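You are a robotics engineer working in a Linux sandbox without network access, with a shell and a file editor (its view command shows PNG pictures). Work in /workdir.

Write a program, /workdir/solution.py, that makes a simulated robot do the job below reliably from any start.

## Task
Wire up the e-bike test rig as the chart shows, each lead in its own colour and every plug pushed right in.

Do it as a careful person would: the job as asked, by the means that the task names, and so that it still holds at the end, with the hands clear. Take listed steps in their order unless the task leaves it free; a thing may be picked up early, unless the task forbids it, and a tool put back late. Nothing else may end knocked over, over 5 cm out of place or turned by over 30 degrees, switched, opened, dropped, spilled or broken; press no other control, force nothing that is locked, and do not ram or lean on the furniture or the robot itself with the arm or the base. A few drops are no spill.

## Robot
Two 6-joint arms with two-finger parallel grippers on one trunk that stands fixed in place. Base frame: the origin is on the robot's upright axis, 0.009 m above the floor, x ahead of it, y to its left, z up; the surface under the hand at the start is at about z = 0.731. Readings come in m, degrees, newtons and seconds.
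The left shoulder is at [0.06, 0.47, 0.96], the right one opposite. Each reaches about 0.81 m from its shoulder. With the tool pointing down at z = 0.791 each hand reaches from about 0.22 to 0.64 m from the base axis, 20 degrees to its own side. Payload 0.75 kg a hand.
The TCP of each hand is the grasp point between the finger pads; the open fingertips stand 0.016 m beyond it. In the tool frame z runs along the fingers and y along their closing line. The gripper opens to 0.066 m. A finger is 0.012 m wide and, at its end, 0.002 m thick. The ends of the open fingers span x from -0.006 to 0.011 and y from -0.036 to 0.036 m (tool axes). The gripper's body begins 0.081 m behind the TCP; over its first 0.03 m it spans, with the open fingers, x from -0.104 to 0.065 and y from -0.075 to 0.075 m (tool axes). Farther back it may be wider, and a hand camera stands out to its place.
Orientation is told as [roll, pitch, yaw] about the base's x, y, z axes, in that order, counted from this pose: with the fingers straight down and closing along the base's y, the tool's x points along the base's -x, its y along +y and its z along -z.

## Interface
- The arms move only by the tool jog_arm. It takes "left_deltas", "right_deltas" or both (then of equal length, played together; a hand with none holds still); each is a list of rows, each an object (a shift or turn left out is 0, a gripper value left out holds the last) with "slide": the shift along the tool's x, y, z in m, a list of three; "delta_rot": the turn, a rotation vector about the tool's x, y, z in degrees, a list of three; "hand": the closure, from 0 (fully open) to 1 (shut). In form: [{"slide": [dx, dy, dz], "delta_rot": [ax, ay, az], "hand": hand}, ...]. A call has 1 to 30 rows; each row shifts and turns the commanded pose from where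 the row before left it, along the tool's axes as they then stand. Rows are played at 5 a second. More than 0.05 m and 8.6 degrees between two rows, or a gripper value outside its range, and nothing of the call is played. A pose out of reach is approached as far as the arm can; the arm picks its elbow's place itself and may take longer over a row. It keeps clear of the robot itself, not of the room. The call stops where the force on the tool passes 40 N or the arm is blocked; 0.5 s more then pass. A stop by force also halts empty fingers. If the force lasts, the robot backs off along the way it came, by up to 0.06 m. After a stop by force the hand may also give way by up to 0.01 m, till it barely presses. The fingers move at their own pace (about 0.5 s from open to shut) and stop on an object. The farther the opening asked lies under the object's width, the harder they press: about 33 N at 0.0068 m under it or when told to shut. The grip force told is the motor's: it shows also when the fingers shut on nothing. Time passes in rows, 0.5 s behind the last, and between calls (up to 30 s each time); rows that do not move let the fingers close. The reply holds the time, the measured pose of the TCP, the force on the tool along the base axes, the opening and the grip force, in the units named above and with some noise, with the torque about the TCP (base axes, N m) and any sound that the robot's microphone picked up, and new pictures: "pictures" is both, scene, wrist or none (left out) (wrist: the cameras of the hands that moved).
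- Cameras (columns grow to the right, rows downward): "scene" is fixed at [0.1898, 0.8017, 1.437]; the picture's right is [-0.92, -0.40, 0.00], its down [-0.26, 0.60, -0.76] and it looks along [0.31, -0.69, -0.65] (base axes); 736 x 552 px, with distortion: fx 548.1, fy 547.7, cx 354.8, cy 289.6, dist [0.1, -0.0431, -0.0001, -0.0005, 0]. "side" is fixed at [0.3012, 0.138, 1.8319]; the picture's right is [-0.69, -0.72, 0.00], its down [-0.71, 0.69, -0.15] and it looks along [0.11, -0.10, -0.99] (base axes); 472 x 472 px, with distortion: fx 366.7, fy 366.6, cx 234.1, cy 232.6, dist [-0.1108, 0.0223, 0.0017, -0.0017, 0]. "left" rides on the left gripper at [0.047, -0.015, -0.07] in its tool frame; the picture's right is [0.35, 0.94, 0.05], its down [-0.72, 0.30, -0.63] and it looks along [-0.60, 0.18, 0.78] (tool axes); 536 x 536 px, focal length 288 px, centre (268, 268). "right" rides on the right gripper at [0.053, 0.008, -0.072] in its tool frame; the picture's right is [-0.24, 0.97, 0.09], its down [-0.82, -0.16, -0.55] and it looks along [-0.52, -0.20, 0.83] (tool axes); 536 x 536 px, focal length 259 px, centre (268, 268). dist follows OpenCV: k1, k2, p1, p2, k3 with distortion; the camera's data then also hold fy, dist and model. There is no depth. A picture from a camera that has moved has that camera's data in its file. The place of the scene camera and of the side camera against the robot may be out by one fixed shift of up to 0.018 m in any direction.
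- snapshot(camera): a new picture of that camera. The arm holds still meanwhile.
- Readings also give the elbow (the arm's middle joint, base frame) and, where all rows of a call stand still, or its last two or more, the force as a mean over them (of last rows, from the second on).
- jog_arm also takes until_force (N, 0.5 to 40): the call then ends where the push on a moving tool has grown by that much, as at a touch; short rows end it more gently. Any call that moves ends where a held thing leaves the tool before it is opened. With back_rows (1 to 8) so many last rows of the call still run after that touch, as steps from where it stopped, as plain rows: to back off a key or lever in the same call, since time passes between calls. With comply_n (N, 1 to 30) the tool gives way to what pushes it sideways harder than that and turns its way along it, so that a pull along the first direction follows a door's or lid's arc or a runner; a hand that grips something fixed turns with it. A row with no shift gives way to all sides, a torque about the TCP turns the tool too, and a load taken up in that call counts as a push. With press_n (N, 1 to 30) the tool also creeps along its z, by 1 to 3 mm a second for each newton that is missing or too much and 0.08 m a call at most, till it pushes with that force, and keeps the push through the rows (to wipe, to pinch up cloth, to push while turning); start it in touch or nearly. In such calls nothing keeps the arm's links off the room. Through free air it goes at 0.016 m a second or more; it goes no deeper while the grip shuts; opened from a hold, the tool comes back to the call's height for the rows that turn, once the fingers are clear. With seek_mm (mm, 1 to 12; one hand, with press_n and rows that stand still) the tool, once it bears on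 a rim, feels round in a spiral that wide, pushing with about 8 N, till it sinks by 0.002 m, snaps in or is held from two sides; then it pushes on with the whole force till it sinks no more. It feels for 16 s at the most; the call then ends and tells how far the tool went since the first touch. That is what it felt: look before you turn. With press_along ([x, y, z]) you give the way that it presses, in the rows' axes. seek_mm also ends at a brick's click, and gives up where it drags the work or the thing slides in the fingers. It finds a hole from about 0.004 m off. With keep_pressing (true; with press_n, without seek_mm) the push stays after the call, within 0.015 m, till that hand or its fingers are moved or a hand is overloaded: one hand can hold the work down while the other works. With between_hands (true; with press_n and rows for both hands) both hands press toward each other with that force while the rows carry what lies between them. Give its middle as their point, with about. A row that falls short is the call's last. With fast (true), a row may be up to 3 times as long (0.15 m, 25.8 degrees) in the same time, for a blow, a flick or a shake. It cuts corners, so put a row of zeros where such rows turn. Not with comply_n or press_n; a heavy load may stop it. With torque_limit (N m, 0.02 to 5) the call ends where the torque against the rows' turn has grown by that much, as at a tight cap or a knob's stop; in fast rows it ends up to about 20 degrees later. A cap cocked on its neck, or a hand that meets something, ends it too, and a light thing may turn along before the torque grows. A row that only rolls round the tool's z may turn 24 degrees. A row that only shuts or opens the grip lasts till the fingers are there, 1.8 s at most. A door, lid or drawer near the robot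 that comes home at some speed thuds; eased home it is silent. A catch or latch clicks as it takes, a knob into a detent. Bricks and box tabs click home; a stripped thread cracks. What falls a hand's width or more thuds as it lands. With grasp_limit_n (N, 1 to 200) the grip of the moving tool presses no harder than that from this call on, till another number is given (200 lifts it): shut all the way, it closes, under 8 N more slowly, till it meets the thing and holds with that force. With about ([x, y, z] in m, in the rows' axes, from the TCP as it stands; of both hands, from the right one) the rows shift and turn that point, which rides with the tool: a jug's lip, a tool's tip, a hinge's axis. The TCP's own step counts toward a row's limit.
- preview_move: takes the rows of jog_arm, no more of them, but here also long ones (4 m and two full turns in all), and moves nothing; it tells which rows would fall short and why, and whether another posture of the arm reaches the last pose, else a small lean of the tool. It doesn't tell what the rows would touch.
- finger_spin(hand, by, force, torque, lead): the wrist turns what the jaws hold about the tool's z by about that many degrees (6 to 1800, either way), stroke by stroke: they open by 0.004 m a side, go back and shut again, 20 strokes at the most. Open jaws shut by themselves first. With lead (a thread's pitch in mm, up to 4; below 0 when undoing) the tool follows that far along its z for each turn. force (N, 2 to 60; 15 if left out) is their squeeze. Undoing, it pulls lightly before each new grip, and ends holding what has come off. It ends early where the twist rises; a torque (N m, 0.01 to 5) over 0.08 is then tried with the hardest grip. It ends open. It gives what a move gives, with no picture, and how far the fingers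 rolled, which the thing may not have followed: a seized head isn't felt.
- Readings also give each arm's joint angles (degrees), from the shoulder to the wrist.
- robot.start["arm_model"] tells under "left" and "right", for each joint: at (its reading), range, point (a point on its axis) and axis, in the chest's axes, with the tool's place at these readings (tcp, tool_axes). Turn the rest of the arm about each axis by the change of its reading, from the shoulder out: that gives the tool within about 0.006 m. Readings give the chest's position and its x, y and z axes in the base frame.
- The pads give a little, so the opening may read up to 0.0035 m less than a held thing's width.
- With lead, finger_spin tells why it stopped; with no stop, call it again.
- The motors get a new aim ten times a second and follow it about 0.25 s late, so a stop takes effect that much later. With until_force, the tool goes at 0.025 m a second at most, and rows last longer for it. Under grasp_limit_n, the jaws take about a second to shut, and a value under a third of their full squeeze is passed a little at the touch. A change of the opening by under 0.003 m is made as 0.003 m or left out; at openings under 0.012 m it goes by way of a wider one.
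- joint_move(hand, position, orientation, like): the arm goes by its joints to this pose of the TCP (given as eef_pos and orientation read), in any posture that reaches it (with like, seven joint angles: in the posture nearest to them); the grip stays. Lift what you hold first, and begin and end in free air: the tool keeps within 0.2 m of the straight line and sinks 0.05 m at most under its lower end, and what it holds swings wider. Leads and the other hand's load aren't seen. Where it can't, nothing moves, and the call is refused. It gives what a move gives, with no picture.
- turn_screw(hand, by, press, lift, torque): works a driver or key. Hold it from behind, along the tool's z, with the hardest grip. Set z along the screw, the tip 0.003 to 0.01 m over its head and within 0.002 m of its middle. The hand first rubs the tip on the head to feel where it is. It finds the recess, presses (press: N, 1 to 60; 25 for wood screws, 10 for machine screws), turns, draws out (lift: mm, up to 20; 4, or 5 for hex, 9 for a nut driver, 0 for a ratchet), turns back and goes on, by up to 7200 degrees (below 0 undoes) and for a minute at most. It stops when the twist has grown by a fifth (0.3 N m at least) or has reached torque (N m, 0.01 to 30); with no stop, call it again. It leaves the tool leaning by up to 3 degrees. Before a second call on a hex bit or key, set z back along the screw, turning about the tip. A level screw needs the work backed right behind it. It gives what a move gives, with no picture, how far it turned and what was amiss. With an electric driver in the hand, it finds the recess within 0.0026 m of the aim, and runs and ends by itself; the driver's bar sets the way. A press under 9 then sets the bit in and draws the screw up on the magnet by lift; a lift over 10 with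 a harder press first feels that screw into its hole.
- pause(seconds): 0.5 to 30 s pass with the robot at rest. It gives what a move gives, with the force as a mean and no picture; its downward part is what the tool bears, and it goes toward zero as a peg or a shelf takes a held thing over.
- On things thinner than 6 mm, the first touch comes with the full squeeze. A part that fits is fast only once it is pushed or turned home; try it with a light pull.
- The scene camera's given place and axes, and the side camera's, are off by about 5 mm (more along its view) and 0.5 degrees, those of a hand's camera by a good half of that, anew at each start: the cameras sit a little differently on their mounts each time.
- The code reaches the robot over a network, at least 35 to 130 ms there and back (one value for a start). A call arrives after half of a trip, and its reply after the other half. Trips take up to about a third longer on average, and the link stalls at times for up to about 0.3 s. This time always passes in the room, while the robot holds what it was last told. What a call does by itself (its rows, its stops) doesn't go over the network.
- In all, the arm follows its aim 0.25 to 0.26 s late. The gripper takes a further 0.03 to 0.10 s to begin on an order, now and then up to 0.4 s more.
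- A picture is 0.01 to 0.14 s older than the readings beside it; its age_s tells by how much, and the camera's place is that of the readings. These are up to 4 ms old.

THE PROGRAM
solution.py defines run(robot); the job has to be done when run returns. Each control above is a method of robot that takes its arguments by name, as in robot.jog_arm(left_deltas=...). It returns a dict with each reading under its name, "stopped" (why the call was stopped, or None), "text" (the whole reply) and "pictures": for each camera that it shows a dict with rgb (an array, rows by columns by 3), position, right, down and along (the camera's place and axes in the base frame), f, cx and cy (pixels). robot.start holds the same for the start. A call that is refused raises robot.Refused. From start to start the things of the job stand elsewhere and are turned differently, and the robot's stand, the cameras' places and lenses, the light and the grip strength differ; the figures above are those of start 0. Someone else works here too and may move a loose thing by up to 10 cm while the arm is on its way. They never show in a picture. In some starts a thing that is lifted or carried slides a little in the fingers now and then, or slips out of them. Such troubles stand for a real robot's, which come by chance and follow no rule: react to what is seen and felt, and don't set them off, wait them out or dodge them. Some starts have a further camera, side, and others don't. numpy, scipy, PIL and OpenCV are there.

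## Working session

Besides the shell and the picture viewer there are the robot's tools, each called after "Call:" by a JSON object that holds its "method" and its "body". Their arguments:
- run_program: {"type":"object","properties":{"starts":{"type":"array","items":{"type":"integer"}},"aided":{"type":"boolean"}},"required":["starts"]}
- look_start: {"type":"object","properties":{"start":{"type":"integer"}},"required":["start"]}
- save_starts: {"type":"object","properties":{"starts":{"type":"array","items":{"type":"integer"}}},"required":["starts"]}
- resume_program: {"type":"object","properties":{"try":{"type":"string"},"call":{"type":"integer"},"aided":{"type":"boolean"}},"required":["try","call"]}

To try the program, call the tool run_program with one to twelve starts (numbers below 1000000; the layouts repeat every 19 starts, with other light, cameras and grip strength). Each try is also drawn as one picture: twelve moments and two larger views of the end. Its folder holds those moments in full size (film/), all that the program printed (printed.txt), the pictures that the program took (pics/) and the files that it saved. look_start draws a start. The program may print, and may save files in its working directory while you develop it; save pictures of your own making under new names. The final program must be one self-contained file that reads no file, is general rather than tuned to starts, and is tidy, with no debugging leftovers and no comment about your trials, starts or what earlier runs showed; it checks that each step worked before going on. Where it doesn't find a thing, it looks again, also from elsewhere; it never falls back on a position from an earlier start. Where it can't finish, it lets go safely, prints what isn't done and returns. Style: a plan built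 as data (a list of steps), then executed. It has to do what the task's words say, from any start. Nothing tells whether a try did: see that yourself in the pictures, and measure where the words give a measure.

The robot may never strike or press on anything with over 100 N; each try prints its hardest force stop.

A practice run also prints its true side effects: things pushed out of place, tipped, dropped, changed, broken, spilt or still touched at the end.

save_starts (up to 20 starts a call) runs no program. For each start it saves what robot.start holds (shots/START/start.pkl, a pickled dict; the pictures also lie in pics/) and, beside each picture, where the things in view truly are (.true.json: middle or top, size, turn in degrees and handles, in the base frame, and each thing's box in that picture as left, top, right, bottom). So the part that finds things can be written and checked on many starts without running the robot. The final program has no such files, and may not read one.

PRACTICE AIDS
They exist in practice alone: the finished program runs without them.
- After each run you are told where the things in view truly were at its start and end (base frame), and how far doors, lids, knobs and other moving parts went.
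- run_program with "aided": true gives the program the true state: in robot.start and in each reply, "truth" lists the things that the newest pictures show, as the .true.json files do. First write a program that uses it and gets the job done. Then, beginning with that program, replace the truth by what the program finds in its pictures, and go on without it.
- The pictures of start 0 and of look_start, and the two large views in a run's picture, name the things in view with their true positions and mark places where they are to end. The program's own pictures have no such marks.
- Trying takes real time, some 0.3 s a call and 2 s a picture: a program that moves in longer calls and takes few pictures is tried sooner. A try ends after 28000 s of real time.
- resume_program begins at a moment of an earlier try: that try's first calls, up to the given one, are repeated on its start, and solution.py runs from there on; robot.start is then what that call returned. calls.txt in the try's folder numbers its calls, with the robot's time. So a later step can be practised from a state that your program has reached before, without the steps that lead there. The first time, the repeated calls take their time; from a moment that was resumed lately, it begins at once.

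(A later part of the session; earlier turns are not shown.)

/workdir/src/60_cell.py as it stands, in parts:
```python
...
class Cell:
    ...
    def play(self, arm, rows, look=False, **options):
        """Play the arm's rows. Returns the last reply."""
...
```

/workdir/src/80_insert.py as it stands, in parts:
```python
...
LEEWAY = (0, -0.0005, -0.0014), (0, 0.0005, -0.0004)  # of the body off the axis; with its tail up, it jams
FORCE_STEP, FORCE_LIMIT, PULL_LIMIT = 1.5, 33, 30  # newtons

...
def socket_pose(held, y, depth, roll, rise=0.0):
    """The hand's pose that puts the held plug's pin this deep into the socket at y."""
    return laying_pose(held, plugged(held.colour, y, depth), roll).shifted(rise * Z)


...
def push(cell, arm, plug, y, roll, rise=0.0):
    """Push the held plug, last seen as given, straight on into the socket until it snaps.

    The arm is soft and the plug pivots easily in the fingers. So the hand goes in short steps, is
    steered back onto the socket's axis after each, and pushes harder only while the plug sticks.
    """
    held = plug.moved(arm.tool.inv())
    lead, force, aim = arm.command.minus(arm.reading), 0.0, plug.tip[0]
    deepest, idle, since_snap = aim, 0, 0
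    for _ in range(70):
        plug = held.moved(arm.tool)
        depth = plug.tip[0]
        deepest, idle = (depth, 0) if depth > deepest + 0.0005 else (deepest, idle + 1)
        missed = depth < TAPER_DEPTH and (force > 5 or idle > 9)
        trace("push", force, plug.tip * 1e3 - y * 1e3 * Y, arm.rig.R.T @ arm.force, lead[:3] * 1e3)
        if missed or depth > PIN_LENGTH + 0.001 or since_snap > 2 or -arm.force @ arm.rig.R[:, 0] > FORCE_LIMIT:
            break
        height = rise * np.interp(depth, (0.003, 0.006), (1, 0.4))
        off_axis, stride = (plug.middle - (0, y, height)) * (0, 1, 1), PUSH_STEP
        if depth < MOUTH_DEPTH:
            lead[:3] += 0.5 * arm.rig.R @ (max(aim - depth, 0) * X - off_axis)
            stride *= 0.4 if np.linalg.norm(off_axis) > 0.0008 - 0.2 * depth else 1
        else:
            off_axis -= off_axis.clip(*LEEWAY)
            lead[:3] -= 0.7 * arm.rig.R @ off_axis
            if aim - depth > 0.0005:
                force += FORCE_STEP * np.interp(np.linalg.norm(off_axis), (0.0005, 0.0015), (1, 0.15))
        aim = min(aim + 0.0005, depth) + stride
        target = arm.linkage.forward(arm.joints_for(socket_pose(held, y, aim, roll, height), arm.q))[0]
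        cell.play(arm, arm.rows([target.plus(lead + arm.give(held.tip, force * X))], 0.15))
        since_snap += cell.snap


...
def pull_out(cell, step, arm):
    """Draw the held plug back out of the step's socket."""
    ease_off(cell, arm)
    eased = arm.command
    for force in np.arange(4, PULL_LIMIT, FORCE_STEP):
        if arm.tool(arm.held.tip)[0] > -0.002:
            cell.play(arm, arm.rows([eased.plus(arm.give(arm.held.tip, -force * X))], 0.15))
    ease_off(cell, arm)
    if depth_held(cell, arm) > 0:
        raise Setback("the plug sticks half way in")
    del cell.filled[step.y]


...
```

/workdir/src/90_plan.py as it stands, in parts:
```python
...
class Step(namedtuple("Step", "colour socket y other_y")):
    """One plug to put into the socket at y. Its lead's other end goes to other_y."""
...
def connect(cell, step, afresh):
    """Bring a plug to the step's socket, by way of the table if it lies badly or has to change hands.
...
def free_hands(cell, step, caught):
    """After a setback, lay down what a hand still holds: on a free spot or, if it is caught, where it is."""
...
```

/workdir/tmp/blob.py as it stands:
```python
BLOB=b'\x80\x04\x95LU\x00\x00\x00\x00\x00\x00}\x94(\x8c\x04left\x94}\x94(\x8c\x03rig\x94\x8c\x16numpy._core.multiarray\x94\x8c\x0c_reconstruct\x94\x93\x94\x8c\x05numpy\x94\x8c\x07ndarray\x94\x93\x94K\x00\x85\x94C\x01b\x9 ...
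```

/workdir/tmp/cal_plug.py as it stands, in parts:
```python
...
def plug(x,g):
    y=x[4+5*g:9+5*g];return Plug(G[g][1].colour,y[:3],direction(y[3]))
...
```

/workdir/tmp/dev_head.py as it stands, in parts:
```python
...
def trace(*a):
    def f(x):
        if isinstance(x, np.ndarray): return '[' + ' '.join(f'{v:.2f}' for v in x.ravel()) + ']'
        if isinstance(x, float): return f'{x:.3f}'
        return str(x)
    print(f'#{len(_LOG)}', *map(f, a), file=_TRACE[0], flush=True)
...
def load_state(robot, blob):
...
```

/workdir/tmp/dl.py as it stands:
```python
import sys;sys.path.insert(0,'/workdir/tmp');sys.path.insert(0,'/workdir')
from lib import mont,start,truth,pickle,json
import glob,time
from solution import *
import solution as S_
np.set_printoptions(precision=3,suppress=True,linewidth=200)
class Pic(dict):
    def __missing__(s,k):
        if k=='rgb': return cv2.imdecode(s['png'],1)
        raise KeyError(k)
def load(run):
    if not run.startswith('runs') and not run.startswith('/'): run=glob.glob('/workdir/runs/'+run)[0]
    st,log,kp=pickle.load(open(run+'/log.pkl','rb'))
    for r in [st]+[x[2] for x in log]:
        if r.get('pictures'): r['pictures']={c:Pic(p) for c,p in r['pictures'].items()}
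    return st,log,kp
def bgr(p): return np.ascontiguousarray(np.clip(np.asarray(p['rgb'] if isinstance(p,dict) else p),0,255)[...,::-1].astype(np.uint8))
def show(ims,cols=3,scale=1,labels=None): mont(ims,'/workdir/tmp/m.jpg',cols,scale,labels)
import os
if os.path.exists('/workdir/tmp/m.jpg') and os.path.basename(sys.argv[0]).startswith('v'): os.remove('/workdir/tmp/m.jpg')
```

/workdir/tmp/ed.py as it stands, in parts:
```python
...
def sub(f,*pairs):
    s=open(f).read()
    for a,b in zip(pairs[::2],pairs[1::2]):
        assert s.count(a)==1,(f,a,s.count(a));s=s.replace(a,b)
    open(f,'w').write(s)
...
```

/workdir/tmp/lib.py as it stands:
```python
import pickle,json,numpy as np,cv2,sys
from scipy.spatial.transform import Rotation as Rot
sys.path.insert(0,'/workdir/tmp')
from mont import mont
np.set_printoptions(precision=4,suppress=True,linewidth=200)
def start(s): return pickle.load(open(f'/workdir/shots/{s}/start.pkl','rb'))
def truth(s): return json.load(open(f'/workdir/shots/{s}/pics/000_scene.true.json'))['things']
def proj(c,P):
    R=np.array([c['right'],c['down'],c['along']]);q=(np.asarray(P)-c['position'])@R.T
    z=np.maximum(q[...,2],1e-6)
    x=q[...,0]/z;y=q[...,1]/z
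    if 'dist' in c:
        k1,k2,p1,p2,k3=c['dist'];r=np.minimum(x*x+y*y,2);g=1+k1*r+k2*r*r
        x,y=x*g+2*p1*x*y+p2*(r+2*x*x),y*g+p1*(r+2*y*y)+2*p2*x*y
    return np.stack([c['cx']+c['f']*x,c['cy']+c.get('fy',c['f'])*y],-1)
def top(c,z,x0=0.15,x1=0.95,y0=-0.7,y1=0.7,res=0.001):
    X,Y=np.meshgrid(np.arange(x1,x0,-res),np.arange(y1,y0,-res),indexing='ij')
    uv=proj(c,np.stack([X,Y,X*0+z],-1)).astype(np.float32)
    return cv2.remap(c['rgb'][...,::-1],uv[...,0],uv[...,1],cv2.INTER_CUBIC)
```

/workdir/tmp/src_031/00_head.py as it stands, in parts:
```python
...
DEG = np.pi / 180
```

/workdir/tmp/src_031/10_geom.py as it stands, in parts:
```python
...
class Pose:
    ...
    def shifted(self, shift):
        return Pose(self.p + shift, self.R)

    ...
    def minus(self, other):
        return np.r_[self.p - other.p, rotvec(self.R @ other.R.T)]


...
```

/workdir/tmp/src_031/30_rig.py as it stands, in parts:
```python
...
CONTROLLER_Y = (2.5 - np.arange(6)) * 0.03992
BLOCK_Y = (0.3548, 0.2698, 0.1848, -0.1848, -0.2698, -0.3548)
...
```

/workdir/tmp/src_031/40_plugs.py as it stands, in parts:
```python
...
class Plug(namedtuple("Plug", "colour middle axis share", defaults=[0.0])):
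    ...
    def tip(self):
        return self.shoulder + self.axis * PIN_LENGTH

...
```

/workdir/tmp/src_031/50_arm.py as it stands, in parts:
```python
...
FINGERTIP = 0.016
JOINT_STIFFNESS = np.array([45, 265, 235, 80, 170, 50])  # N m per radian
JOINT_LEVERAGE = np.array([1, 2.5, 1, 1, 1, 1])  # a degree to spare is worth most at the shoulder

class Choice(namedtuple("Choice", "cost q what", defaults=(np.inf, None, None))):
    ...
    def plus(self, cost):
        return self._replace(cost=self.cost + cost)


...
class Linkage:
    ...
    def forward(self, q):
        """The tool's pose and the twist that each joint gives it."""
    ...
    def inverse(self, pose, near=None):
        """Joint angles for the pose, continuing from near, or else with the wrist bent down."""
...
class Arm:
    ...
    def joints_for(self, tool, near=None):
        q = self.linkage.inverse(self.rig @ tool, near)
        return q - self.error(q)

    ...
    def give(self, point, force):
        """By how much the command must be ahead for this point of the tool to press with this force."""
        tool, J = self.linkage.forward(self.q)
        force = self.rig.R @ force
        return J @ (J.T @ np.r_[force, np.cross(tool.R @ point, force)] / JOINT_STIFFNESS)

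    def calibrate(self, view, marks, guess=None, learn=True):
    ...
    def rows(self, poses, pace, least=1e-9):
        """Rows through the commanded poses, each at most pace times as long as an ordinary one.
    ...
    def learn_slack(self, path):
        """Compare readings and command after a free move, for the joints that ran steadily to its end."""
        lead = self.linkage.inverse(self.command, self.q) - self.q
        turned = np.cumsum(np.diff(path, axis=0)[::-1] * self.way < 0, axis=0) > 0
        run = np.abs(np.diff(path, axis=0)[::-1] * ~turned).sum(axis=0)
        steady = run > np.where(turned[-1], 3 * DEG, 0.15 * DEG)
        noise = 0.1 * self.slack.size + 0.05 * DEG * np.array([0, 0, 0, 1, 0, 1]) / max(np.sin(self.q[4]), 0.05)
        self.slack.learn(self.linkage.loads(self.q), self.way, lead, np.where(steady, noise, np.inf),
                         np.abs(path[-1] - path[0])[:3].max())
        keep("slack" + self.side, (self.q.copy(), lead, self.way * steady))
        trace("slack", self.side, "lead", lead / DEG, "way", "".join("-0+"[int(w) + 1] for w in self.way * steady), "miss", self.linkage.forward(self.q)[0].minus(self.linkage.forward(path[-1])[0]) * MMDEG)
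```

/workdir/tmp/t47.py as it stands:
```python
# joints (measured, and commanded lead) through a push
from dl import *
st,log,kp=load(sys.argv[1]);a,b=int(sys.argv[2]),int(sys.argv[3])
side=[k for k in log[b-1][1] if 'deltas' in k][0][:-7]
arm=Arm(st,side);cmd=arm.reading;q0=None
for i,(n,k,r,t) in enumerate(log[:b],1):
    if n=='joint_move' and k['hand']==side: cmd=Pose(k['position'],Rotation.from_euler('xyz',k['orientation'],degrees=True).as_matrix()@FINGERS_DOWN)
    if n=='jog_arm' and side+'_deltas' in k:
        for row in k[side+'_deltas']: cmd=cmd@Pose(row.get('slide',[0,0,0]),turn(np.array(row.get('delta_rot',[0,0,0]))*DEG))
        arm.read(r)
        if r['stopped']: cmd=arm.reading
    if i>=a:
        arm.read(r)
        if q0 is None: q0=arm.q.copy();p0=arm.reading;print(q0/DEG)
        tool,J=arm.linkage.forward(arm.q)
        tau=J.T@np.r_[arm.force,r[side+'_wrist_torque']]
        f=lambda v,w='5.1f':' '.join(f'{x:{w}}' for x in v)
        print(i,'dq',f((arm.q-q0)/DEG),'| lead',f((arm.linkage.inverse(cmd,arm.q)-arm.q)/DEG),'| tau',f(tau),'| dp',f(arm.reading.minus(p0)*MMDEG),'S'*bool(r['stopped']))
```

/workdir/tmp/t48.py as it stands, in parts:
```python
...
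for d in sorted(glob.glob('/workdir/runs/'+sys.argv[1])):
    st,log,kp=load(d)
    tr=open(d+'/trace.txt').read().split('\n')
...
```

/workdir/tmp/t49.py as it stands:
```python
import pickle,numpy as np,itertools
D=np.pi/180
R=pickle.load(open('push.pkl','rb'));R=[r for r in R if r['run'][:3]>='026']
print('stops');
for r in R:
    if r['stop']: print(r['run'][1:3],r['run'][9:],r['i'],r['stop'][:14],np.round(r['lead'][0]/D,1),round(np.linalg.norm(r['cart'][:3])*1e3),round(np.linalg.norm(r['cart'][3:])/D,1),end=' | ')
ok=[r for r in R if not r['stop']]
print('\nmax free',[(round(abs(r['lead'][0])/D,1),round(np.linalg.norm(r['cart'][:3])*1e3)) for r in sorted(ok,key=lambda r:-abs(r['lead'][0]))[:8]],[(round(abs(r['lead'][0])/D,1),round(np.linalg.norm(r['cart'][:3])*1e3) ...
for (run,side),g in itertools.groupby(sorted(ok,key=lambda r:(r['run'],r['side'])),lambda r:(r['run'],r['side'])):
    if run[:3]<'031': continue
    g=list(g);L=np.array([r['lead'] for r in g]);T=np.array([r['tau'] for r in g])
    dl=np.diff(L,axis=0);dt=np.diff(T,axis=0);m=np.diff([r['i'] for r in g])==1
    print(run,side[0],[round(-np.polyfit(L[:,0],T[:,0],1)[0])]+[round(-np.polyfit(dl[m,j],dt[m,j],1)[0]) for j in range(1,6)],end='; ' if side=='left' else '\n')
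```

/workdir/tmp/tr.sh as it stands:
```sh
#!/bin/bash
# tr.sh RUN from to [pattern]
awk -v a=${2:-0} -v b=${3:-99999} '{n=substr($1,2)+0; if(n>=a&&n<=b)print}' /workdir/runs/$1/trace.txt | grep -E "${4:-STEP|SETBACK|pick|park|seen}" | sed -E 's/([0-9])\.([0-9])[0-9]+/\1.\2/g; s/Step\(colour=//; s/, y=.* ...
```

```bash
cd /workdir/tmp && sed -i "s/    st,log,kp=load(d)/    if d.split('\/')[-1][:3]<sys.argv[2]: continue\n    st,log,kp=load(d)\n    if 'right' not in st['pictures'] or 'left' not in st['pictures']: continue/" t48.py && python3 t48.py '0*' 026; python3 t49.py
```

```text
stops
26 11 799 stopped in row -10.2 76 7.3 | 26 11 806 stopped in row -9.8 72 7.1 | 26 11 818 stopped in row -17.5 130 13.1 | 26 11 826 stopped in row -10.0 73 6.9 | 26 11 936 stopped in row -9.8 74 7.6 | 26 11 944 stopped in row -8.7 71 4.4 | 26 11 980 stopped in row -9.9 74 6.7 | 26 11 989 stopped in row -9.3 70 6.3 | 26 11 999 stopped in row -9.7 73 6.3 | 26 11 1009 stopped in row -9.7 73 6.4 | 26 11 1040 stopped in row -9.6 72 6.7 | 26 11 1050 stopped in row -9.4 70 6.0 | 26 11 1060 stopped in row -8.3 61 5.8 | 26 11 1183 stopped in row -7.6 87 8.4 | 26 15 160 stopped in row -0.1 11 1.2 | 26 15 462 stopped in row 7.5 89 7.6 | 26 15 594 stopped in row 8.1 100 8.1 | 26 17 493 stopped in row 8.1 102 8.2 | 26 17 564 stopped in row -7.7 94 7.7 | 26 17 586 stopped in row -8.0 98 7.8 | 26 17 676 stopped in row -8.0 98 7.7 | 26 17 698 stopped in row -8.1 99 8.0 | 27 27 182 stopped in row 7.6 83 7.1 | 27 30 528 stopped in row 7.8 101 8.0 | 27 31 132 stopped in row -7.8 97 8.0 | 27 33 502 stopped in row -8.4 107 8.3 | 27 36 222 stopped in row -7.8 96 7.9 | 27 36 428 stopped in row -7.9 93 8.7 | 27 47 250 stopped in row -7.4 76 7.8 | 27 51 122 stopped in row 6.7 71 6.1 | 27 51 631 stopped in row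 8.1 102 8.2 | 27 56 86 stopped in row 7.6 94 8.2 | 27 56 116 stopped in row 7.7 98 8.9 | 31 31 71 stopped in row -8.5 110 8.8 | 31 33 543 stopped in row 7.6 96 7.5 | 31 36 497 stopped in row -7.6 96 7.3 | 32 13 421 stopped in row -7.6 104 8.7 | 32 146 201 stopped in row -7.6 100 8.9 | 32 146 797 stopped in row -7.4 99 8.1 | 32 20 67 stopped in row 7.4 90 8.0 | 32 20 94 stopped in row 7.4 92 7.5 | 32 20 137 stopped in row 7.3 96 7.9 | 32 20 165 stopped in row 7.4 96 8.8 | 32 20 191 stopped in row 7.4 96 8.0 | 32 20 228 stopped in row 7.6 97 8.7 | 32 20 257 stopped in row 7.5 96 8.9 | 32 20 285 stopped in row 8.0 103 9.2 | 32 20 321 stopped in row 7.6 97 8.4 | 32 20 540 stopped in row 7.3 87 8.1 | 32 20 574 stopped in row 7.4 94 9.3 | 32 20 625 stopped in row -0.2 19 1.7 | 32 20 906 stopped in row 7.5 97 8.2 | 32 20 935 stopped in row 7.7 98 8.6 | 32 20 964 stopped in row 7.4 94 8.6 | 32 20 1001 stopped in row 7.7 97 8.1 | 32 20 1030 stopped in row 7.4 94 8.5 | 32 20 1059 stopped in row 7.4 95 8.7 | 32 20 1095 stopped in row 7.4 95 7.8 | 32 20 1155 stopped in row 14.9 190 16.3 | 32 20 1183 stopped in row 7.7 99 9.2 | 32 20 1227 stopped in row -0.2 20 1.9 | 32 20 1253 stopped in row 7.4 94 8.2 | 32 50 333 stopped in row -7.7 86 7.8 | 32 50 626 stopped in row 7.5 95 7.4 | 
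max free [(np.float64(14.8), 188), (np.float64(14.6), 110), (np.float64(14.5), 184), (np.float64(14.0), 179), (np.float64(13.5), 173), (np.float64(13.2), 99), (np.float64(13.1), 168), (np.float64(12.9), 165)] [(np.float64(14.8), 188), (np.float64(14.5), 184), (np.float64(14.0), 179), (np.float64(13.5), 173), (np.float64(13.1), 168), (np.float64(12.9), 165), (np.float64(12.7), 163), (np.float64(12.5), 160)]
031_start27 l [68, 63, 37, 9, 6, 1]; 031_start27 r [73, 32, 51, 11, 36, 3]
031_start31 l [67, 22, 2, 7, 31, 2]; 031_start31 r [68, 31, 26, 2, 32, 1]
031_start33 l [67, 10, 29, 11, 17, 1]; 031_start33 r [70, 12, 6, 11, 37, 0]
031_start36 l [71, 147, 14, 6, 23, 1]; 031_start36 r [66, 80, 0, 9, 40, 3]
032_start114 l [62, 59, -7, 3, 36, 2]; 032_start13 l [72, 75, -18, 2, 39, 2]; 032_start13 r [66, 75, -4, 2, 32, 1]
032_start146 l [71, -8, 9, -6, 17, 6]; 032_start146 r [68, 66, 9, 5, 36, 1]
032_start20 l [43, -3, 0, 0, 46, 2]; 032_start20 r [67, 8, 24, -2, -4, 3]
032_start32 l [62, 70, -5, 6, 28, 2]; 032_start38 l [63, 52, -9, 4, 22, 1]; 032_start49 l [65, 94, -18, 8, 32, 2]; 032_start50 l [72, 61, -2, 4, 31, 1]; 032_start50 r [69, 40, -6, 14, 36, 2]
```

```bash
cd /workdir/tmp && python3 t47.py 032_start20 1104 1156 | awk 'NR<3||NR%4==0'; ./tr.sh 032_start20 1100 1260 'held|seen|!!|SETB|entry' 120 40; ./tr.sh 032_start20 1236 1260 push 120 40
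```

```text
[-42.274  56.928  35.409  14.924  65.752 149.886]
1104 dq   0.0   0.0   0.0   0.0   0.0   0.0 | lead   0.1  -0.8  -0.3   0.0  -0.2  -0.1 | tau   0.8   0.9   1.9   0.1   1.7   0.0 | dp   0.0   0.0   0.0   0.0   0.0   0.0 
1106 dq  15.0 -30.1  55.8   9.6 -21.7 -17.3 | lead   0.1  -2.0   0.6   0.5  -0.8  -0.0 | tau  -0.3   0.5  -1.1   0.0  -0.8  -0.0 | dp -29.8 220.7  -1.6   1.3  -0.0  21.0 
1110 dq   3.5   2.7  17.4   2.1 -36.0 -34.3 | lead  -0.1  -0.5  -0.7   0.3   0.1  -0.5 | tau   0.2   0.3   1.6  -0.0   1.0   0.0 | dp  37.5  -1.8 -90.5 -26.8  -4.6  22.5 
1114 dq   4.2   6.6  11.8  -0.2 -34.3 -32.0 | lead   1.1  -0.6  -0.3   0.5  -0.7  -0.1 | tau  -0.6  -1.0   0.5  -0.1   0.7  -0.0 | dp  47.8  -2.3 -103.4 -26.9  -4.0  22.8 
1118 dq   4.2   6.7  12.0  -0.3 -35.0 -31.9 | lead   3.3  -0.8  -0.4   0.5  -0.4   0.1 | tau  -3.8  -2.0  -0.4  -0.4   0.0   0.0 | dp  48.1  -3.2 -104.0 -27.3  -4.2  22.7 
1122 dq   4.3   6.7  12.1  -0.3 -35.3 -31.1 | lead   4.4  -1.4   0.5   0.5  -0.8  -0.5 | tau  -5.0  -2.4  -1.5  -0.5  -0.8   0.1 | dp  48.4  -2.8 -104.9 -27.0  -4.3  21.9 
1126 dq   4.4   6.4  13.1  -0.9 -36.6 -30.1 | lead   5.2  -1.7   0.7   1.0  -0.2  -1.2 | tau  -7.0  -2.5  -2.7  -0.7  -1.8   0.2 | dp  48.4  -2.7 -105.4 -27.4  -4.5  21.2 
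1130 dq   4.5   6.3  13.6  -0.9 -37.3 -29.2 | lead   6.8  -1.8   0.2   0.8   0.3  -1.6 | tau  -8.0  -1.3  -1.7  -0.8  -1.6   0.3 | dp  48.4  -2.4 -105.8 -27.3  -4.8  20.4 
1134 dq   4.5   6.1  13.9  -1.0 -37.3 -29.5 | lead   8.7  -1.3  -1.0   0.4   0.7  -0.7 | tau  -1.3   0.6   2.8  -0.3   1.8  -0.1 | dp  48.4  -1.6 -105.1 -27.5  -4.7  20.7 
1138 dq   4.6   6.7  12.7  -2.2 -36.8 -28.6 | lead  10.6  -2.0  -0.2   1.0   0.2  -0.6 | tau  -3.7  -1.5   0.7  -0.5   0.8  -0.1 | dp  48.8  -3.8 -106.3 -27.7  -4.2  20.7 
1142 dq   4.7   6.5  13.5  -2.7 -37.9 -27.4 | lead  11.5  -2.8   0.3   0.9   0.8  -0.9 | tau  -4.8   0.0  -0.9  -0.6  -0.9  -0.0 | dp  49.0  -3.3 -107.0 -27.9  -4.4  19.9 
1146 dq   4.9   6.2  14.0  -3.6 -38.1 -25.7 | lead  12.4  -3.4   0.8   1.2   0.8  -1.8 | tau  -5.1   0.9  -1.6  -0.5  -1.7   0.1 | dp  48.8  -2.2 -106.6 -27.6  -4.3  19.0 
1150 dq   5.0   6.2  13.9  -4.5 -37.9 -24.2 | lead  13.1  -3.7   0.9   1.6   0.7  -2.7 | tau  -6.5   1.5  -0.5  -0.8  -1.2   0.1 | dp  48.8  -2.0 -106.4 -27.4  -4.1  18.3 
1154 dq   5.0   6.4  13.1  -5.0 -36.8 -23.7 | lead  14.8  -3.3   0.1   1.7   0.3  -2.4 | tau  -7.7   2.2   1.8  -0.9   0.5   0.2 | dp  48.6  -2.6 -105.3 -27.1  -3.7  18.4 
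#1102 seen orange -0.3 0.9 [10.7 -0.1 -0.9] [-0.3 -0.2]
#1102 seen purple -0.2 0.8 [10.7 0.3 -0.7] [-0.1 -0.0]
#1104 seen blue -0.1 0.8 [10.3 -0.0 0.4] [1.6 0.7]
#1104 seen blue -0.1 0.8 [8.2 -0.0 -0.4] [2.2 -0.3]
#1104 seen purple -0.2 0.8 [11.1 -0.7 -0.7] [-0.3 0.3]
#1105 seen blue -0.1 0.8 [10.6 -0.1 -0.4] [1.6 -0.2]
#1105 seen orange -0.0 0.8 [9.7 0.0 -1.0] [1.2 -0.2]
#1105 seen purple 0.0 0.8 [10.0 0.1 0.1] [0.3 0.4]
#1105 seen green -0.0 0.8 [10.7 0.1 -0.5] [-0.9 -0.3]
#1106 seen yellow 0.1 0.8 [10.5 0.4 -1.2] [0.0 -0.2]
#1106 seen red 0.0 0.8 [10.7 0.1 -1.0] [-0.7 -0.0]
#1106 seen purple 0.0 0.8 [10.2 0.0 -0.5] [0.7 -0.1]
#1106 seen green -0.0 0.8 [10.6 -0.0 -0.3] [0.5 -0.0]
#1107 seen yellow 0.1 0.8 [10.4 0.1 -0.9] [0.7 -0.1]
#1107 seen yellow 0.1 0.9 [10.6 -0.0 -1.5] [-0.0 -0.4]
#1107 seen green 0.2 0.8 [10.8 0.3 0.2] [0.7 1.0]
#1108 seen red 0.3 0.8 [10.7 0.2 -0.5] [1.2 0.2]
#1108 seen green 0.2 0.9 [11.1 0.0 -0.5] [1.2 0.1]
#1109 seen blue -0.1 0.8 [7.1 0.8 1.5] [2.8 -0.1]
#1112 held 0.9 [12.1 0.3 14.1] [47.8 0.9 31.4] tip [7.4 -184.4 0.5] [-0.5 1.6] w 11.3
#1155 !! 1573.5 stopped in row 1 (left hand): the arm was blocked; the commanded pose is now the measured one
#1156 held 0.9 [11.6 0.1 13.3] [47.9 0.2 31.3] tip [7.8 -184.8 0.4] [-3.1 1.5] w 11.2
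#1159 seen blue -0.1 0.8 [8.4 0.0 0.4] [-0.4 -0.1]
#1159 SETBACK the plug is not right in
#1161 seen blue -0.1 0.9 [7.5 0.7 1.7] [0.1 0.8]
#1164 held 0.9 [11.6 0.4 13.6] [47.6 0.8 31.7] tip [8.0 -184.5 0.6] [-0.4 1.3] w 11.3
#1183 !! 1604.9 stopped in row 2 (left hand): the arm was blocked; the commanded pose is now the measured one
#1184 held 0.9 [11.5 0.2 13.0] [47.8 0.3 31.4] tip [8.1 -184.6 0.5] [-2.0 1.9] w 11.2
#1187 seen blue -0.1 0.8 [8.6 0.1 0.4] [0.4 0.0]
#1187 SETBACK the plug is not right in
#1189 seen blue -0.1 0.8 [7.8 1.0 1.5] [1.1 0.2]
#1192 held 0.9 [9.2 0.2 13.2] [46.9 0.1 32.9] tip [8.0 -184.3 0.5] [-0.3 -0.2] w 11.2
#1227 !! 1653.5 stopped in row 14 (left hand): the arm was blocked; the commanded pose is now the measured one
#1229 seen blue -0.1 0.9 [9.1 -0.2 -0.0] [-0.2 1.5]
#1229 SETBACK the plug is not right in
#1231 seen blue -0.1 0.8 [8.0 0.5 1.3] [-0.3 1.7]
#1234 held 0.9 [11.2 0.1 13.0] [48.3 1.3 30.7] tip [8.7 -184.8 0.2] [-0.3 2.5] w 11.3
#1253 !! 1683.1 stopped in row 1 (left hand): the arm was blocked; the commanded pose is now the measured one
#1254 held 0.9 [11.2 0.0 12.5] [48.9 0.4 29.8] tip [9.0 -185.0 0.3] [-0.6 3.5] w 11.2
#1257 seen blue -0.1 0.8 [9.5 0.3 0.4] [3.1 -0.2]
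#1236 push 1.5 [8.8 -0.5 -0.0] [-4.3 1.6 1.3] [4.3 -0.8 10.8]
#1237 push 3.0 [9.3 -0.7 -0.2] [-7.5 1.2 1.5] [4.3 -0.8 10.5]
#1238 push 4.5 [9.6 -1.1 -0.3] [-11.4 6.1 4.5] [4.3 -0.6 10.4]
#1239 push 6.0 [9.5 -1.5 -0.0] [-16.3 6.2 4.3] [4.3 -0.3 10.4]
#1240 push 6.6 [9.5 -1.6 0.0] [-15.2 4.7 3.2] [4.2 0.3 10.1]
#1241 push 7.2 [9.7 -2.0 -0.0] [-19.2 5.5 3.7] [4.1 1.1 9.7]
#1242 push 7.6 [9.4 -2.0 -0.2] [-14.8 1.2 1.6] [4.0 2.0 9.4]
#1243 push 7.8 [9.7 -2.4 -0.2] [-18.1 4.1 4.9] [3.8 3.2 9.2]
#1244 push 8.0 [9.6 -2.5 -0.3] [-14.5 0.1 5.7] [3.7 4.5 9.1]
#1245 push 8.2 [9.6 -2.3 -0.6] [-13.0 -1.7 6.1] [3.5 5.7 9.1]
#1246 push 8.5 [9.7 -2.4 -0.7] [-10.1 -3.1 6.0] [3.4 6.9 9.1]
#1247 push 8.7 [9.7 -2.4 -0.8] [-10.1 -4.8 7.2] [3.2 8.1 9.1]
#1248 push 8.9 [9.7 -2.3 -0.7] [-8.4 -7.6 4.8] [3.1 9.2 9.1]
#1249 push 9.1 [9.7 -2.4 -0.6] [-6.4 -9.4 3.9] [2.9 10.3 9.1]
#1250 push 9.5 [9.6 -2.9 -0.7] [-8.4 -8.5 3.2] [2.8 11.2 9.1]
#1251 push 9.7 [9.7 -2.9 -0.6] [-9.4 -9.4 3.4] [2.7 12.5 9.1]
#1252 push 9.9 [9.6 -2.8 -0.6] [-5.0 -12.7 2.1] [2.5 13.7 9.1]
```

```bash
cd /workdir/tmp && grep -E "heard|seen blue -0.185" ../runs/032_start20/trace.txt | tail -22 | cut -c1-100; python3 - <<'E'
from dl import *
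st,log,kp=load('032_start20')
for i in range(1129,1135): print(i+1,log[i][2]['time'],log[i][2]['left_contact_force'],[l for l in log[i][2]['text'].split('\n') if not l.startswith(('left_','right_','chest','time'))])
E
```

```text
#939 seen blue -0.185 0.847 [7.47 0.06 0.27] [1.42 -0.02]
#941 seen blue -0.185 0.875 [6.52 0.77 1.41] [1.57 0.25]
#976 seen blue -0.185 0.889 [7.11 0.06 0.06] [3.16 0.02]
#978 seen blue -0.185 0.861 [6.59 0.40 0.63] [2.67 -0.40]
#1005 seen blue -0.185 0.875 [7.46 0.01 0.08] [1.76 0.29]
#1007 seen blue -0.185 0.847 [6.66 0.49 1.02] [1.49 0.58]
#1034 seen blue -0.185 0.847 [7.44 0.10 0.20] [1.07 0.20]
#1036 seen blue -0.185 0.875 [6.60 0.82 1.41] [1.26 1.10]
#1071 seen blue -0.185 0.903 [7.53 -0.07 -0.08] [2.67 0.52]
#1073 seen blue -0.185 0.875 [6.40 0.81 1.38] [2.68 0.58]
#1099 seen blue -0.185 0.833 [8.04 0.16 0.27] [2.57 -0.27]
#1104 seen blue -0.185 0.889 [8.27 -0.02 -0.41] [2.21 -0.39]
#1109 seen blue -0.185 0.875 [7.13 0.89 1.53] [2.84 -0.16]
#1159 seen blue -0.185 0.819 [8.41 0.06 0.46] [-0.44 -0.11]
#1161 seen blue -0.185 0.903 [7.53 0.74 1.75] [0.17 0.83]
#1187 seen blue -0.185 0.819 [8.63 0.16 0.41] [0.48 0.02]
#1189 seen blue -0.185 0.875 [7.80 1.01 1.52] [1.19 0.22]
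#1224 !! 1647.900 heard: snap
#1229 seen blue -0.185 0.903 [9.16 -0.23 -0.08] [-0.24 1.50]
#1231 seen blue -0.185 0.847 [8.08 0.51 1.30] [-0.38 1.74]
#1257 seen blue -0.185 0.861 [9.58 0.36 0.40] [3.16 -0.24]
#1262 seen blue -0.185 0.889 [9.57 0.11 0.59] [2.17 -0.16]
1130 1550.3 [-2.4, -11.8, 0.1] ["left joints allow a turn about the tool's z of: [50.0, -290.0]", 'stops so far: 23']
1131 1551.2 [-2.1, -15.8, -0.9] ["left joints allow a turn about the tool's z of: [50.0, -290.0]", 'stops so far: 23']
1132 1552.1 [3.2, -18.2, -1.0] ["left joints allow a turn about the tool's z of: [50.0, -290.0]", 'stops so far: 23']
1133 1553.5 [-1.9, 0.7, -2.0] ["left joints allow a turn about the tool's z of: [50.0, -290.0]", 'stops so far: 23']
1134 1554.5 [-14.0, 7.6, 3.0] ["left joints allow a turn about the tool's z of: [50.0, -290.0]", 'stops so far: 23']
1135 1555.6 [-22.0, 12.2, 4.4] ["left joints allow a turn about the tool's z of: [50.0, -290.0]", 'stops so far: 23']
```

```bash
cd /workdir/tmp && cat state.py exp8.py; grep STEP ../runs/032_start20/trace.txt | head -4;  grep -n "give(" ../src/*; grep "STEP" ../runs/032_start114/trace.txt | cut -c1-100
```

```text
from dl import *
st,log,kp=load(sys.argv[1]);ks=sorted(k[1] for k in kp if k[0]=='state');print(ks)
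k=int(sys.argv[2]) if len(sys.argv)>2 else ks[-1]
open('/workdir/tmp/blob.py','w').write('\nBLOB=%r\n'%kp['state',k])

def run(robot):
    cell,_=load_state(robot,BLOB)
    step=Step('red','BRAKE',BLOCK_Y[0],CONTROLLER_Y[1])
    arm=fetch(cell,step,False).arm
    L=cell.arms[0];cell.fly(L,L.linkage.inverse(Pose(L.linkage.shoulder+(.2,.2,.05),FINGERS_DOWN)));robot.snapshot(camera='scene')
    choice = parking(cell, step, arm, arm.held, arm.q, arm.taken)
    path=arm.linkage.route(arm.q,choice.q,0.30)
    ks=(np.array([0,.1,.2,.3,.45,.6,.75,.85,1])*(len(path)-1)).round().astype(int)
    for a,b in zip(ks,ks[1:]):
        cell.follow(arm,path[a:b+1],0.6);robot.snapshot(camera='scene');print(len(_LOG),arm.tool.p.round(2),arm.tool.R[:,2].round(1),arm.force)
    lower(cell, arm, choice.what.shifted(0.002 * Z));leave_lying(cell, step, arm);cell.rest(arm);robot.snapshot(camera='scene');print(len(_LOG))
#25 STEP Step(colour='blue', socket='controller 6', y=np.float64(-0.0998), other_y=-0.1848)
#71 STEP Step(colour='blue', socket='controller 6', y=np.float64(-0.0998), other_y=-0.1848)
#98 STEP Step(colour='blue', socket='HORN', y=-0.1848, other_y=np.float64(-0.0998))
#141 STEP Step(colour='blue', socket='HORN', y=-0.1848, other_y=np.float64(-0.0998))
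../src/50_arm.py:223:    def give(self, point, force):
../src/80_insert.py:82:        cell.play(arm, arm.rows([target.plus(lead + arm.give(held.tip, force * X))], 0.15))
../src/80_insert.py:146:            cell.play(arm, arm.rows([eased.plus(arm.give(arm.held.tip, -force * X))], 0.15))
#18 STEP Step(colour='yellow', socket='controller 1', y=np.float64(0.0998), other_y=0.1848)
#67 STEP Step(colour='yellow', socket='HEADLAMP', y=0.1848, other_y=np.float64(0.0998))
#104 STEP Step(colour='blue', socket='controller 6', y=np.float64(-0.0998), other_y=-0.1848)
#153 STEP Step(colour='blue', socket='controller 6', y=np.float64(-0.0998), other_y=-0.1848)
#170 STEP Step(colour='blue', socket='HORN', y=-0.1848, other_y=np.float64(-0.0998))
#209 STEP Step(colour='red', socket='controller 2', y=np.float64(0.059879999999999996), other_y=0.35
#254 STEP Step(colour='red', socket='BRAKE', y=0.3548, other_y=np.float64(0.059879999999999996))
#290 STEP Step(colour='purple', socket='TAIL LAMP', y=-0.2698, other_y=np.float64(0.01996))
#332 STEP Step(colour='purple', socket='controller 3', y=np.float64(0.01996), other_y=-0.2698)
#379 STEP Step(colour='purple', socket='controller 3', y=np.float64(0.01996), other_y=-0.2698)
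#404 STEP Step(colour='orange', socket='controller 5', y=np.float64(-0.059879999999999996), other_y=
#415 STEP Step(colour='orange', socket='controller 5', y=np.float64(-0.059879999999999996), other_y=
#478 STEP Step(colour='orange', socket='controller 5', y=np.float64(-0.059879999999999996), other_y=
#501 STEP Step(colour='orange', socket='controller 5', y=np.float64(-0.059879999999999996), other_y=
#519 STEP Step(colour='orange', socket='THROTTLE', y=-0.3548, other_y=np.float64(-0.0598799999999999
#553 STEP Step(colour='green', socket='DISPLAY', y=0.2698, other_y=np.float64(-0.01996))
#601 STEP Step(colour='green', socket='DISPLAY', y=0.2698, other_y=np.float64(-0.01996))
#618 STEP Step(colour='green', socket='controller 4', y=np.float64(-0.01996), other_y=0.2698)
#688 STEP Step(colour='green', socket='controller 4', y=np.float64(-0.01996), other_y=0.2698)
```

```bash
cd /workdir/tmp && ./tr.sh 032_start114 404 416 'SETB|pick|!!|grasp|lower|held' 140 20; for r in "445 478" "575 601" "660 688"; do ./tr.sh 032_start114 $r 'SETBACK|entry|seen|!!|push|held' 120 150 | awk '!/ push 0.0 \[-/' | awk '!/ push /||NR%2==0' | cut -c1-100; done
```

```text
#407 pick 0.8 left [-214.9 102.0 -29.7] 67.9 [31.0 0.0 -3.0] True [-13.4 19.0 117.6 40.9 47.7 67.8]
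#410 lower [0.0 -0.6 4.3 -0.0 0.2 -0.4] [0.3 -0.3 2.6]
#411 lower [1.2 -1.2 -0.4 -0.1 0.0 -0.2] [-3.3 0.6 0.4]
#412 lower [3.0 -1.7 -0.9 -0.0 -0.6 -0.4] [-1.3 -2.0 7.4]
#413 !! 588.3 stopped in row 1 (left hand): the force on the tool passed its limit at 40 N (the readings are from after the stop); the comma
#413 SETBACK a move was cut short (stopped in row 1 (left hand): the force on the tool passed its limit at 40 N (the readings are from after
#445 held 0.9 [4.2 -0.1 13.4] [52.2 -0.2 23.5] tip [-7.3 -58.1 -3.5] [0.4 0.4] w 11.6
#449 held 0.9 [4.2 -0.1 13.4] [52.0 -0.3 23.9] tip [-5.0 -59.7 6.9] [0.2 1.1] w 11.6
#457 push 0.0 [1.6 -0.2 1.2] [-7.8 1.7 0.7] [6.0 0.8 9.8]
#459 push 1.5 [1.6 -0.2 1.1] [-8.0 0.7 0.4] [6.0 0.8 9.8]
#461 push 4.5 [1.8 -0.3 0.8] [-10.7 0.5 0.2] [6.0 0.8 9.8]
#463 push 7.5 [2.5 -0.3 0.3] [-15.5 1.6 -0.1] [6.0 0.8 10.0]
#465 push 10.5 [2.6 -0.3 0.3] [-16.5 0.2 -2.0] [6.0 0.8 10.6]
#467 push 13.4 [2.7 -0.4 0.2] [-22.2 0.5 -1.2] [6.0 0.8 11.2]
#469 push 16.3 [2.9 -0.3 0.1] [-23.3 -0.3 -2.7] [6.0 0.8 11.9]
#471 push 19.2 [2.9 -0.1 -0.0] [-28.1 0.8 -1.8] [6.0 0.8 12.7]
#473 push 20.4 [8.0 -0.3 2.6] [-30.8 0.6 1.8] [6.0 0.8 11.6]
#475 held 0.8 [2.9 -0.3 12.3] [46.5 1.1 33.3] tip [5.9 -59.8 -0.6] [0.4 -10.3] w 11.4
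#478 seen orange -0.0 1.0 [7.0 0.1 0.1] [1.6 -0.7]
#478 SETBACK the plug is not right in
#578 push 0.0 [1.3 0.2 -0.8] [-8.9 -3.3 1.1] [5.2 2.3 11.6]
#580 push 1.5 [2.1 0.5 -1.5] [-10.3 -2.2 1.1] [5.2 2.3 11.6]
#582 push 4.5 [3.1 0.0 -2.3] [-15.8 -4.1 0.7] [5.2 2.3 11.8]
#584 push 5.4 [3.5 -0.1 -2.6] [-12.6 -2.2 -2.0] [5.2 2.3 13.1]
#586 push 7.0 [4.0 -0.1 -2.6] [-15.7 -2.2 -1.3] [5.2 2.3 14.6]
#588 push 8.7 [4.5 -0.3 -2.6] [-20.7 -2.4 -2.6] [5.2 2.3 16.0]
#590 push 10.7 [4.7 -0.3 -2.6] [-21.9 -3.6 -2.9] [5.2 2.3 17.2]
#592 push 12.7 [5.0 -0.0 -1.6] [-21.4 -1.6 -3.2] [5.2 2.3 18.5]
#594 push 15.7 [5.9 -0.4 -1.1] [-22.5 -0.1 -2.2] [5.2 2.3 18.5]
#596 push 17.2 [6.7 -0.2 -1.4] [-30.6 -2.6 -2.6] [5.2 2.3 18.5]
#598 held 0.9 [3.0 -0.1 13.4] [51.7 0.0 24.5] tip [6.3 269.8 0.0] [-0.1 -2.9] w 11.6
#601 seen green 0.2 1.0 [6.9 -0.0 0.2] [0.2 1.0]
#601 SETBACK the plug is not right in
#661 push 1.2 [2.9 -0.3 -0.2] [-6.5 1.7 0.6] [4.5 1.4 10.4]
#663 push 2.5 [2.9 -0.3 -0.3] [-5.5 0.1 -1.1] [4.5 1.4 12.0]
#665 push 3.9 [2.9 -0.2 -0.1] [-1.3 -0.0 -0.9] [4.5 1.4 13.6]
#667 push 5.9 [2.9 -0.1 -0.1] [-3.9 0.1 -2.9] [4.5 1.4 14.9]
#669 push 7.9 [2.8 -0.3 -0.0] [-6.8 -0.6 -6.6] [4.5 1.4 16.1]
#671 push 10.2 [2.9 -0.2 -0.0] [-10.6 -1.2 -6.7] [4.5 1.4 17.2]
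#673 push 12.7 [2.6 -0.1 0.2] [-9.0 -1.0 -9.0] [4.5 1.4 18.2]
#675 push 15.7 [2.8 -0.1 0.3] [-13.6 -0.8 -7.9] [4.5 1.4 18.7]
#677 push 18.7 [2.8 -0.0 0.6] [-18.3 -0.5 -7.9] [4.5 1.4 19.0]
#679 push 20.2 [4.9 -0.1 2.2] [-18.6 -0.1 -5.3] [4.5 1.4 18.9]
#681 push 20.4 [5.5 -0.2 3.0] [-25.0 -0.2 -2.9] [4.5 1.4 16.7]
#683 push 20.6 [7.6 -0.2 3.3] [-30.2 0.4 0.4] [4.5 1.4 13.0]
#685 held 0.9 [1.3 -0.6 9.8] [40.4 1.5 40.5] tip [5.2 -19.8 0.4] [-0.3 -13.2] w 11.2
#688 seen green -0.0 0.9 [7.0 0.0 -0.2] [-1.3 0.9]
#688 SETBACK the plug is not right in
```

```bash
cd /workdir/tmp && cp -r ../src src_032 && cat > e1.py <<'E'
from ed import *
sub('src/50_arm.py',
'''JOINT_STIFFNESS = np.array([45, 265, 235, 80, 170, 50])  # N m per radian
''','''JOINT_STIFFNESS = np.array([66, 265, 235, 80, 170, 20])  # N m per radian
TURRET_LEAD = 6.5 * DEG  # with its command farther ahead than this, the turret stalls
''',
'''        """By how much the command must be ahead for this point of the tool to press with this force."""
        tool, J = self.linkage.forward(self.q)
        force = self.rig.R @ force
        return J @ (J.T @ np.r_[force, np.cross(tool.R @ point, force)] / JOINT_STIFFNESS)
''','''        """How far the joints' commands must lead for this point of the tool to press on the rig's face so hard.

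        What the weak turret lacks, the other joints make up by pressing aslant. Also returns that side force.
        """
        tool, J = self.linkage.forward(self.q)
        ahead, aside = (J.T @ np.r_[axis, np.cross(tool.R @ point, axis)] / JOINT_STIFFNESS for axis in self.rig.R.T[:2])
        side_force = (np.clip(force * ahead[0], -TURRET_LEAD, TURRET_LEAD) - force * ahead[0]) / aside[0]
        return force * ahead + side_force * aside, side_force

    def lead(self):
        """How far each joint's command is ahead of it."""
        return self.linkage.inverse(self.command, self.q) - self.q
''',
'''        lead = self.linkage.inverse(self.command, self.q) - self.q
        turned''','''        lead = self.lead()
        turned''')
sub('src/80_insert.py',
'''FORCE_STEP, FORCE_LIMIT, PULL_LIMIT = 1.5, 33, 30''','''FORCE_STEP, FORCE_LIMIT, PULL_LIMIT = 1.8, 33, 30''',
'''    lead, force, aim = arm.command.minus(arm.reading), 0.0, plug.tip[0]''','''    lead, steer, force, aim = arm.lead(), np.zeros(3), 0.0, plug.tip[0]''',
'''lead[:3] * 1e3)''','''steer * 1e3)''',
'''            lead[:3] += 0.5 * arm.rig.R @ (max(aim - depth, 0) * X - off_axis)''','''            steer += 0.5 * (max(aim - depth, 0) * X - off_axis)''',
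'''            off_axis -= off_axis.clip(*LEEWAY)
            lead[:3] -= 0.7 * arm.rig.R @ off_axis
''','''            sway = abs(arm.give(held.tip, force)[0][0]) / TURRET_LEAD * 0.001 + abs(side_force) * 0.0003
            off_axis -= off_axis.clip(LEEWAY[0] - sway * Y, LEEWAY[1] + sway * Y)
            steer -= 0.7 * off_axis
''',
'''    deepest, idle, since_snap = aim, 0, 0
''','''    deepest, idle, since_snap, side_force = aim, 0, 0, 0
''',
'''        target = arm.linkage.forward(arm.joints_for(socket_pose(held, y, aim, roll, height), arm.q))[0]
        cell.play(arm, arm.rows([target.plus(lead + arm.give(held.tip, force * X))], 0.15))
''','''        q = arm.joints_for(socket_pose(held, y, aim, roll, height).shifted(steer), arm.q)
        give, side_force = arm.give(held.tip, force)
        cell.play(arm, arm.rows([arm.linkage.forward(q + lead + give)[0]], 0.15))
''',
'''    eased = arm.command
''','''    eased = arm.q + arm.lead()
''',
'''[eased.plus(arm.give(arm.held.tip, -force * X))]''','''[arm.linkage.forward(eased + arm.give(arm.held.tip, -force)[0])[0]]''')
E
python3 e1.py; python3 state.py 032_start20 98; cat > exp9.py <<'E'

def run(robot):
    cell,_=load_state(robot,BLOB)
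    step=Step('blue','HORN',BLOCK_Y[3],CONTROLLER_Y[5])
    for k in range(2):
        try: connect(cell,step,False);break
        except Setback as s: trace('SETBACK',s);free_hands(cell,step,False)
E
cd ..; ./mk.sh tmp/blob.py tmp/exp9.py
```

```text
[25, 98, 325, 367, 408, 449, 487, 627, 684, 747, 783, 834, 883, 1108]
```

Call:
{"method": "resume_program", "body": {"try": "032_start20", "call": 98}}

```text
start 20: the program ran to its end; ended at 242 s after 52 calls; force stops 0; side effects: none; picture: runs/033_start20/film.png
truly, at the start (base frame, m): yellow lead middle [0.453, 0.178, 0.757]; yellow plug middle [0.461, 0.299, 0.755], turned -12.0 degrees; yellow plug middle [0.508, 0.288, 0.755], turned -12.0 degrees; red lead middle [0.485, 0.1, 0.753]; red plug middle [0.475, -0.015, 0.755], turned -161.0 degrees; red plug middle [0.526, -0.025, 0.755], turned -170.0 degrees; purple lead middle [0.51, -0.066, 0.755]; purple plug middle [0.518, -0.19, 0.755], turned 16.0 degrees; purple plug middle [0.565, -0.177, 0.755], turned 15.0 degrees; green lead middle [0.398, 0.478, 0.752]; green plug middle [0.325, 0.58, 0.755], turned 26.0 degrees; green plug middle [0.368, 0.6, 0.755], turned 25.0 degrees; orange lead middle [0.48, 0.097, 0.753]; orange plug middle [0.402, 0.198, 0.755], turned 25.0 degrees; orange plug middle [0.447, 0.214, 0.755], turned -155.0 degrees; blue lead middle [0.506, 0.463, 0.752]
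truly, at the end (base frame, m): yellow lead middle [0.449, 0.178, 0.757]; yellow plug middle [0.464, 0.297, 0.755], turned -15.0 degrees; yellow plug middle [0.509, 0.288, 0.755], turned -12.0 degrees; red lead middle [0.484, 0.1, 0.753]; red plug middle [0.475, -0.015, 0.755], turned -160.0 degrees; red plug middle [0.527, -0.025, 0.755], turned -169.0 degrees; purple lead middle [0.51, -0.066, 0.755]; purple plug middle [0.518, -0.19, 0.755], turned 16.0 degrees; purple plug middle [0.565, -0.177, 0.755], turned 15.0 degrees; green lead middle [0.398, 0.478, 0.752]; green plug middle [0.325, 0.58, 0.755], turned 25.0 degrees; green plug middle [0.368, 0.6, 0.755], turned 25.0 degrees; orange lead middle [0.48, 0.097, 0.753]; orange plug middle [0.398, 0.196, 0.755], turned 29.0 degrees; orange plug middle [0.447, 0.214, 0.755], turned -155.0 degrees; blue lead middle [0.59, 0.025, 0.766]
real 236 cpu 4 pics 7
```

```bash
cd /workdir/tmp && r=$(ls ../runs | tail -1); echo $r; ./tr.sh $r 0 999 'SETBACK|entry|seen|!!|push|held' 120 150 | cut -c1-110; grep heard ../runs/$r/trace.txt
```

```text
033_start20
#9 held 0.8 [4.6 -0.0 12.3] [45.1 -0.0 35.3] tip [-156.0 153.7 33.3] [56.6 -0.7] w 11.2
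#12 held 0.9 [4.7 -0.1 12.0] [45.6 0.4 34.5] tip [-38.2 -182.6 33.6] [0.6 1.4] w 11.2
#12 entry 12.5 -28.0 [-42.1 52.2 64.4 -146.3 -19.8 -82.7]
#14 held 0.9 [4.6 0.0 12.2] [46.5 0.9 33.3] tip [-6.5 -185.1 3.0] [0.3 2.1] w 11.2
#14 push 0.0 [-6.5 -0.3 2.4] [-4.2 5.4 1.9] [0.0 0.0 0.0]
#15 push 0.0 [-5.8 -0.6 -0.8] [-4.6 5.4 1.1] [0.0 0.2 -0.9]
#16 push 0.0 [-4.9 -0.1 -0.8] [-4.0 4.7 0.8] [0.2 0.5 -0.3]
#17 push 0.0 [-4.5 0.1 -0.8] [-5.3 5.4 0.9] [0.4 0.5 0.2]
#18 push 0.0 [-3.0 0.0 0.3] [-5.0 5.1 2.2] [0.8 0.4 0.7]
#19 push 0.0 [-2.7 -0.1 0.1] [-5.0 5.8 1.6] [0.8 0.4 0.6]
#20 push 0.0 [-0.8 0.0 0.9] [-4.8 5.8 1.3] [1.2 0.4 0.6]
#21 push 0.0 [-0.3 -0.3 0.9] [-5.3 4.9 1.1] [1.2 0.4 0.2]
#22 push 0.0 [0.8 -1.0 0.1] [-4.9 6.1 1.7] [1.4 0.5 -0.1]
#23 push 0.0 [1.3 -1.3 -0.0] [-7.0 6.3 2.3] [1.4 0.9 -0.3]
#24 push 1.3 [1.5 -1.6 -0.0] [-3.1 -0.1 1.2] [1.4 1.5 -0.3]
#25 push 2.4 [1.6 -1.5 0.1] [-1.2 -2.6 -0.6] [1.4 2.1 -0.3]
#26 push 3.6 [2.3 -1.4 -0.3] [-3.4 -1.5 1.5] [1.4 2.7 -0.5]
#27 push 5.3 [2.6 -1.2 -0.2] [-4.8 -1.7 0.2] [1.4 3.1 -0.5]
#28 push 7.1 [3.6 -1.0 -0.2] [-5.0 -4.2 -1.2] [1.4 3.3 -0.5]
#29 push 7.1 [3.8 -1.0 -0.2] [-6.8 -0.6 0.9] [1.4 3.3 -0.5]
#30 push 8.9 [3.7 -1.1 -0.1] [-5.3 -5.0 -3.4] [1.4 3.3 -0.5]
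#31 push 10.7 [4.0 -1.4 0.0] [-11.4 -2.1 -1.3] [1.4 3.4 -0.5]
#32 push 12.5 [4.1 -1.7 0.1] [-12.8 0.8 -1.6] [1.4 3.4 -0.5]
#33 push 14.3 [4.2 -1.7 0.4] [-8.9 -7.0 -3.5] [1.4 3.5 -0.7]
#34 push 16.0 [4.3 -1.7 0.5] [-8.5 -5.5 -3.2] [1.4 3.6 -1.1]
#35 push 17.7 [4.4 -1.8 0.4] [-11.3 -6.1 -2.1] [1.4 3.6 -1.5]
#36 push 19.5 [4.8 -1.8 0.3] [-14.5 -2.2 -1.1] [1.4 3.6 -1.8]
#37 push 21.3 [4.9 -2.0 0.5] [-13.4 -3.9 -5.0] [1.4 3.6 -2.1]
#38 push 22.9 [5.6 -2.0 0.6] [-17.7 3.4 -3.6] [1.4 3.6 -2.6]
#39 push 22.9 [5.6 -2.1 0.6] [-18.8 4.5 -1.7] [1.4 3.6 -3.1]
#40 push 24.3 [5.7 -2.1 0.5] [-17.9 0.6 -3.8] [1.4 3.6 -3.6]
#41 push 25.9 [6.3 -2.6 0.5] [-25.3 9.2 -1.1] [1.4 3.6 -4.0]
#42 push 27.5 [6.2 -2.7 0.3] [-23.8 7.5 -1.7] [1.4 3.6 -4.4]
#43 push 29.3 [7.0 -2.8 0.5] [-20.0 4.1 -4.0] [1.4 3.6 -4.8]
#44 push 29.3 [7.4 -2.6 0.6] [-19.2 4.7 -5.1] [1.4 3.6 -5.3]
#45 push 30.7 [8.5 -2.6 0.6] [-23.6 7.4 -4.6] [1.4 3.6 -5.8]
#46 push 30.7 [10.3 -2.6 0.3] [-22.5 7.9 -4.3] [1.4 3.6 -6.3]
#47 push 30.7 [10.9 -2.8 0.3] [-30.1 12.5 -2.2] [1.4 3.6 -6.5]
#48 push 32.5 [11.0 -3.0 0.2] [-33.6 14.8 -0.6] [1.4 3.6 -6.9]
#51 seen blue -0.1 0.8 [11.0 -0.1 -0.4] [1.0 -0.0]
#46 !! 227.800 heard: snap
```

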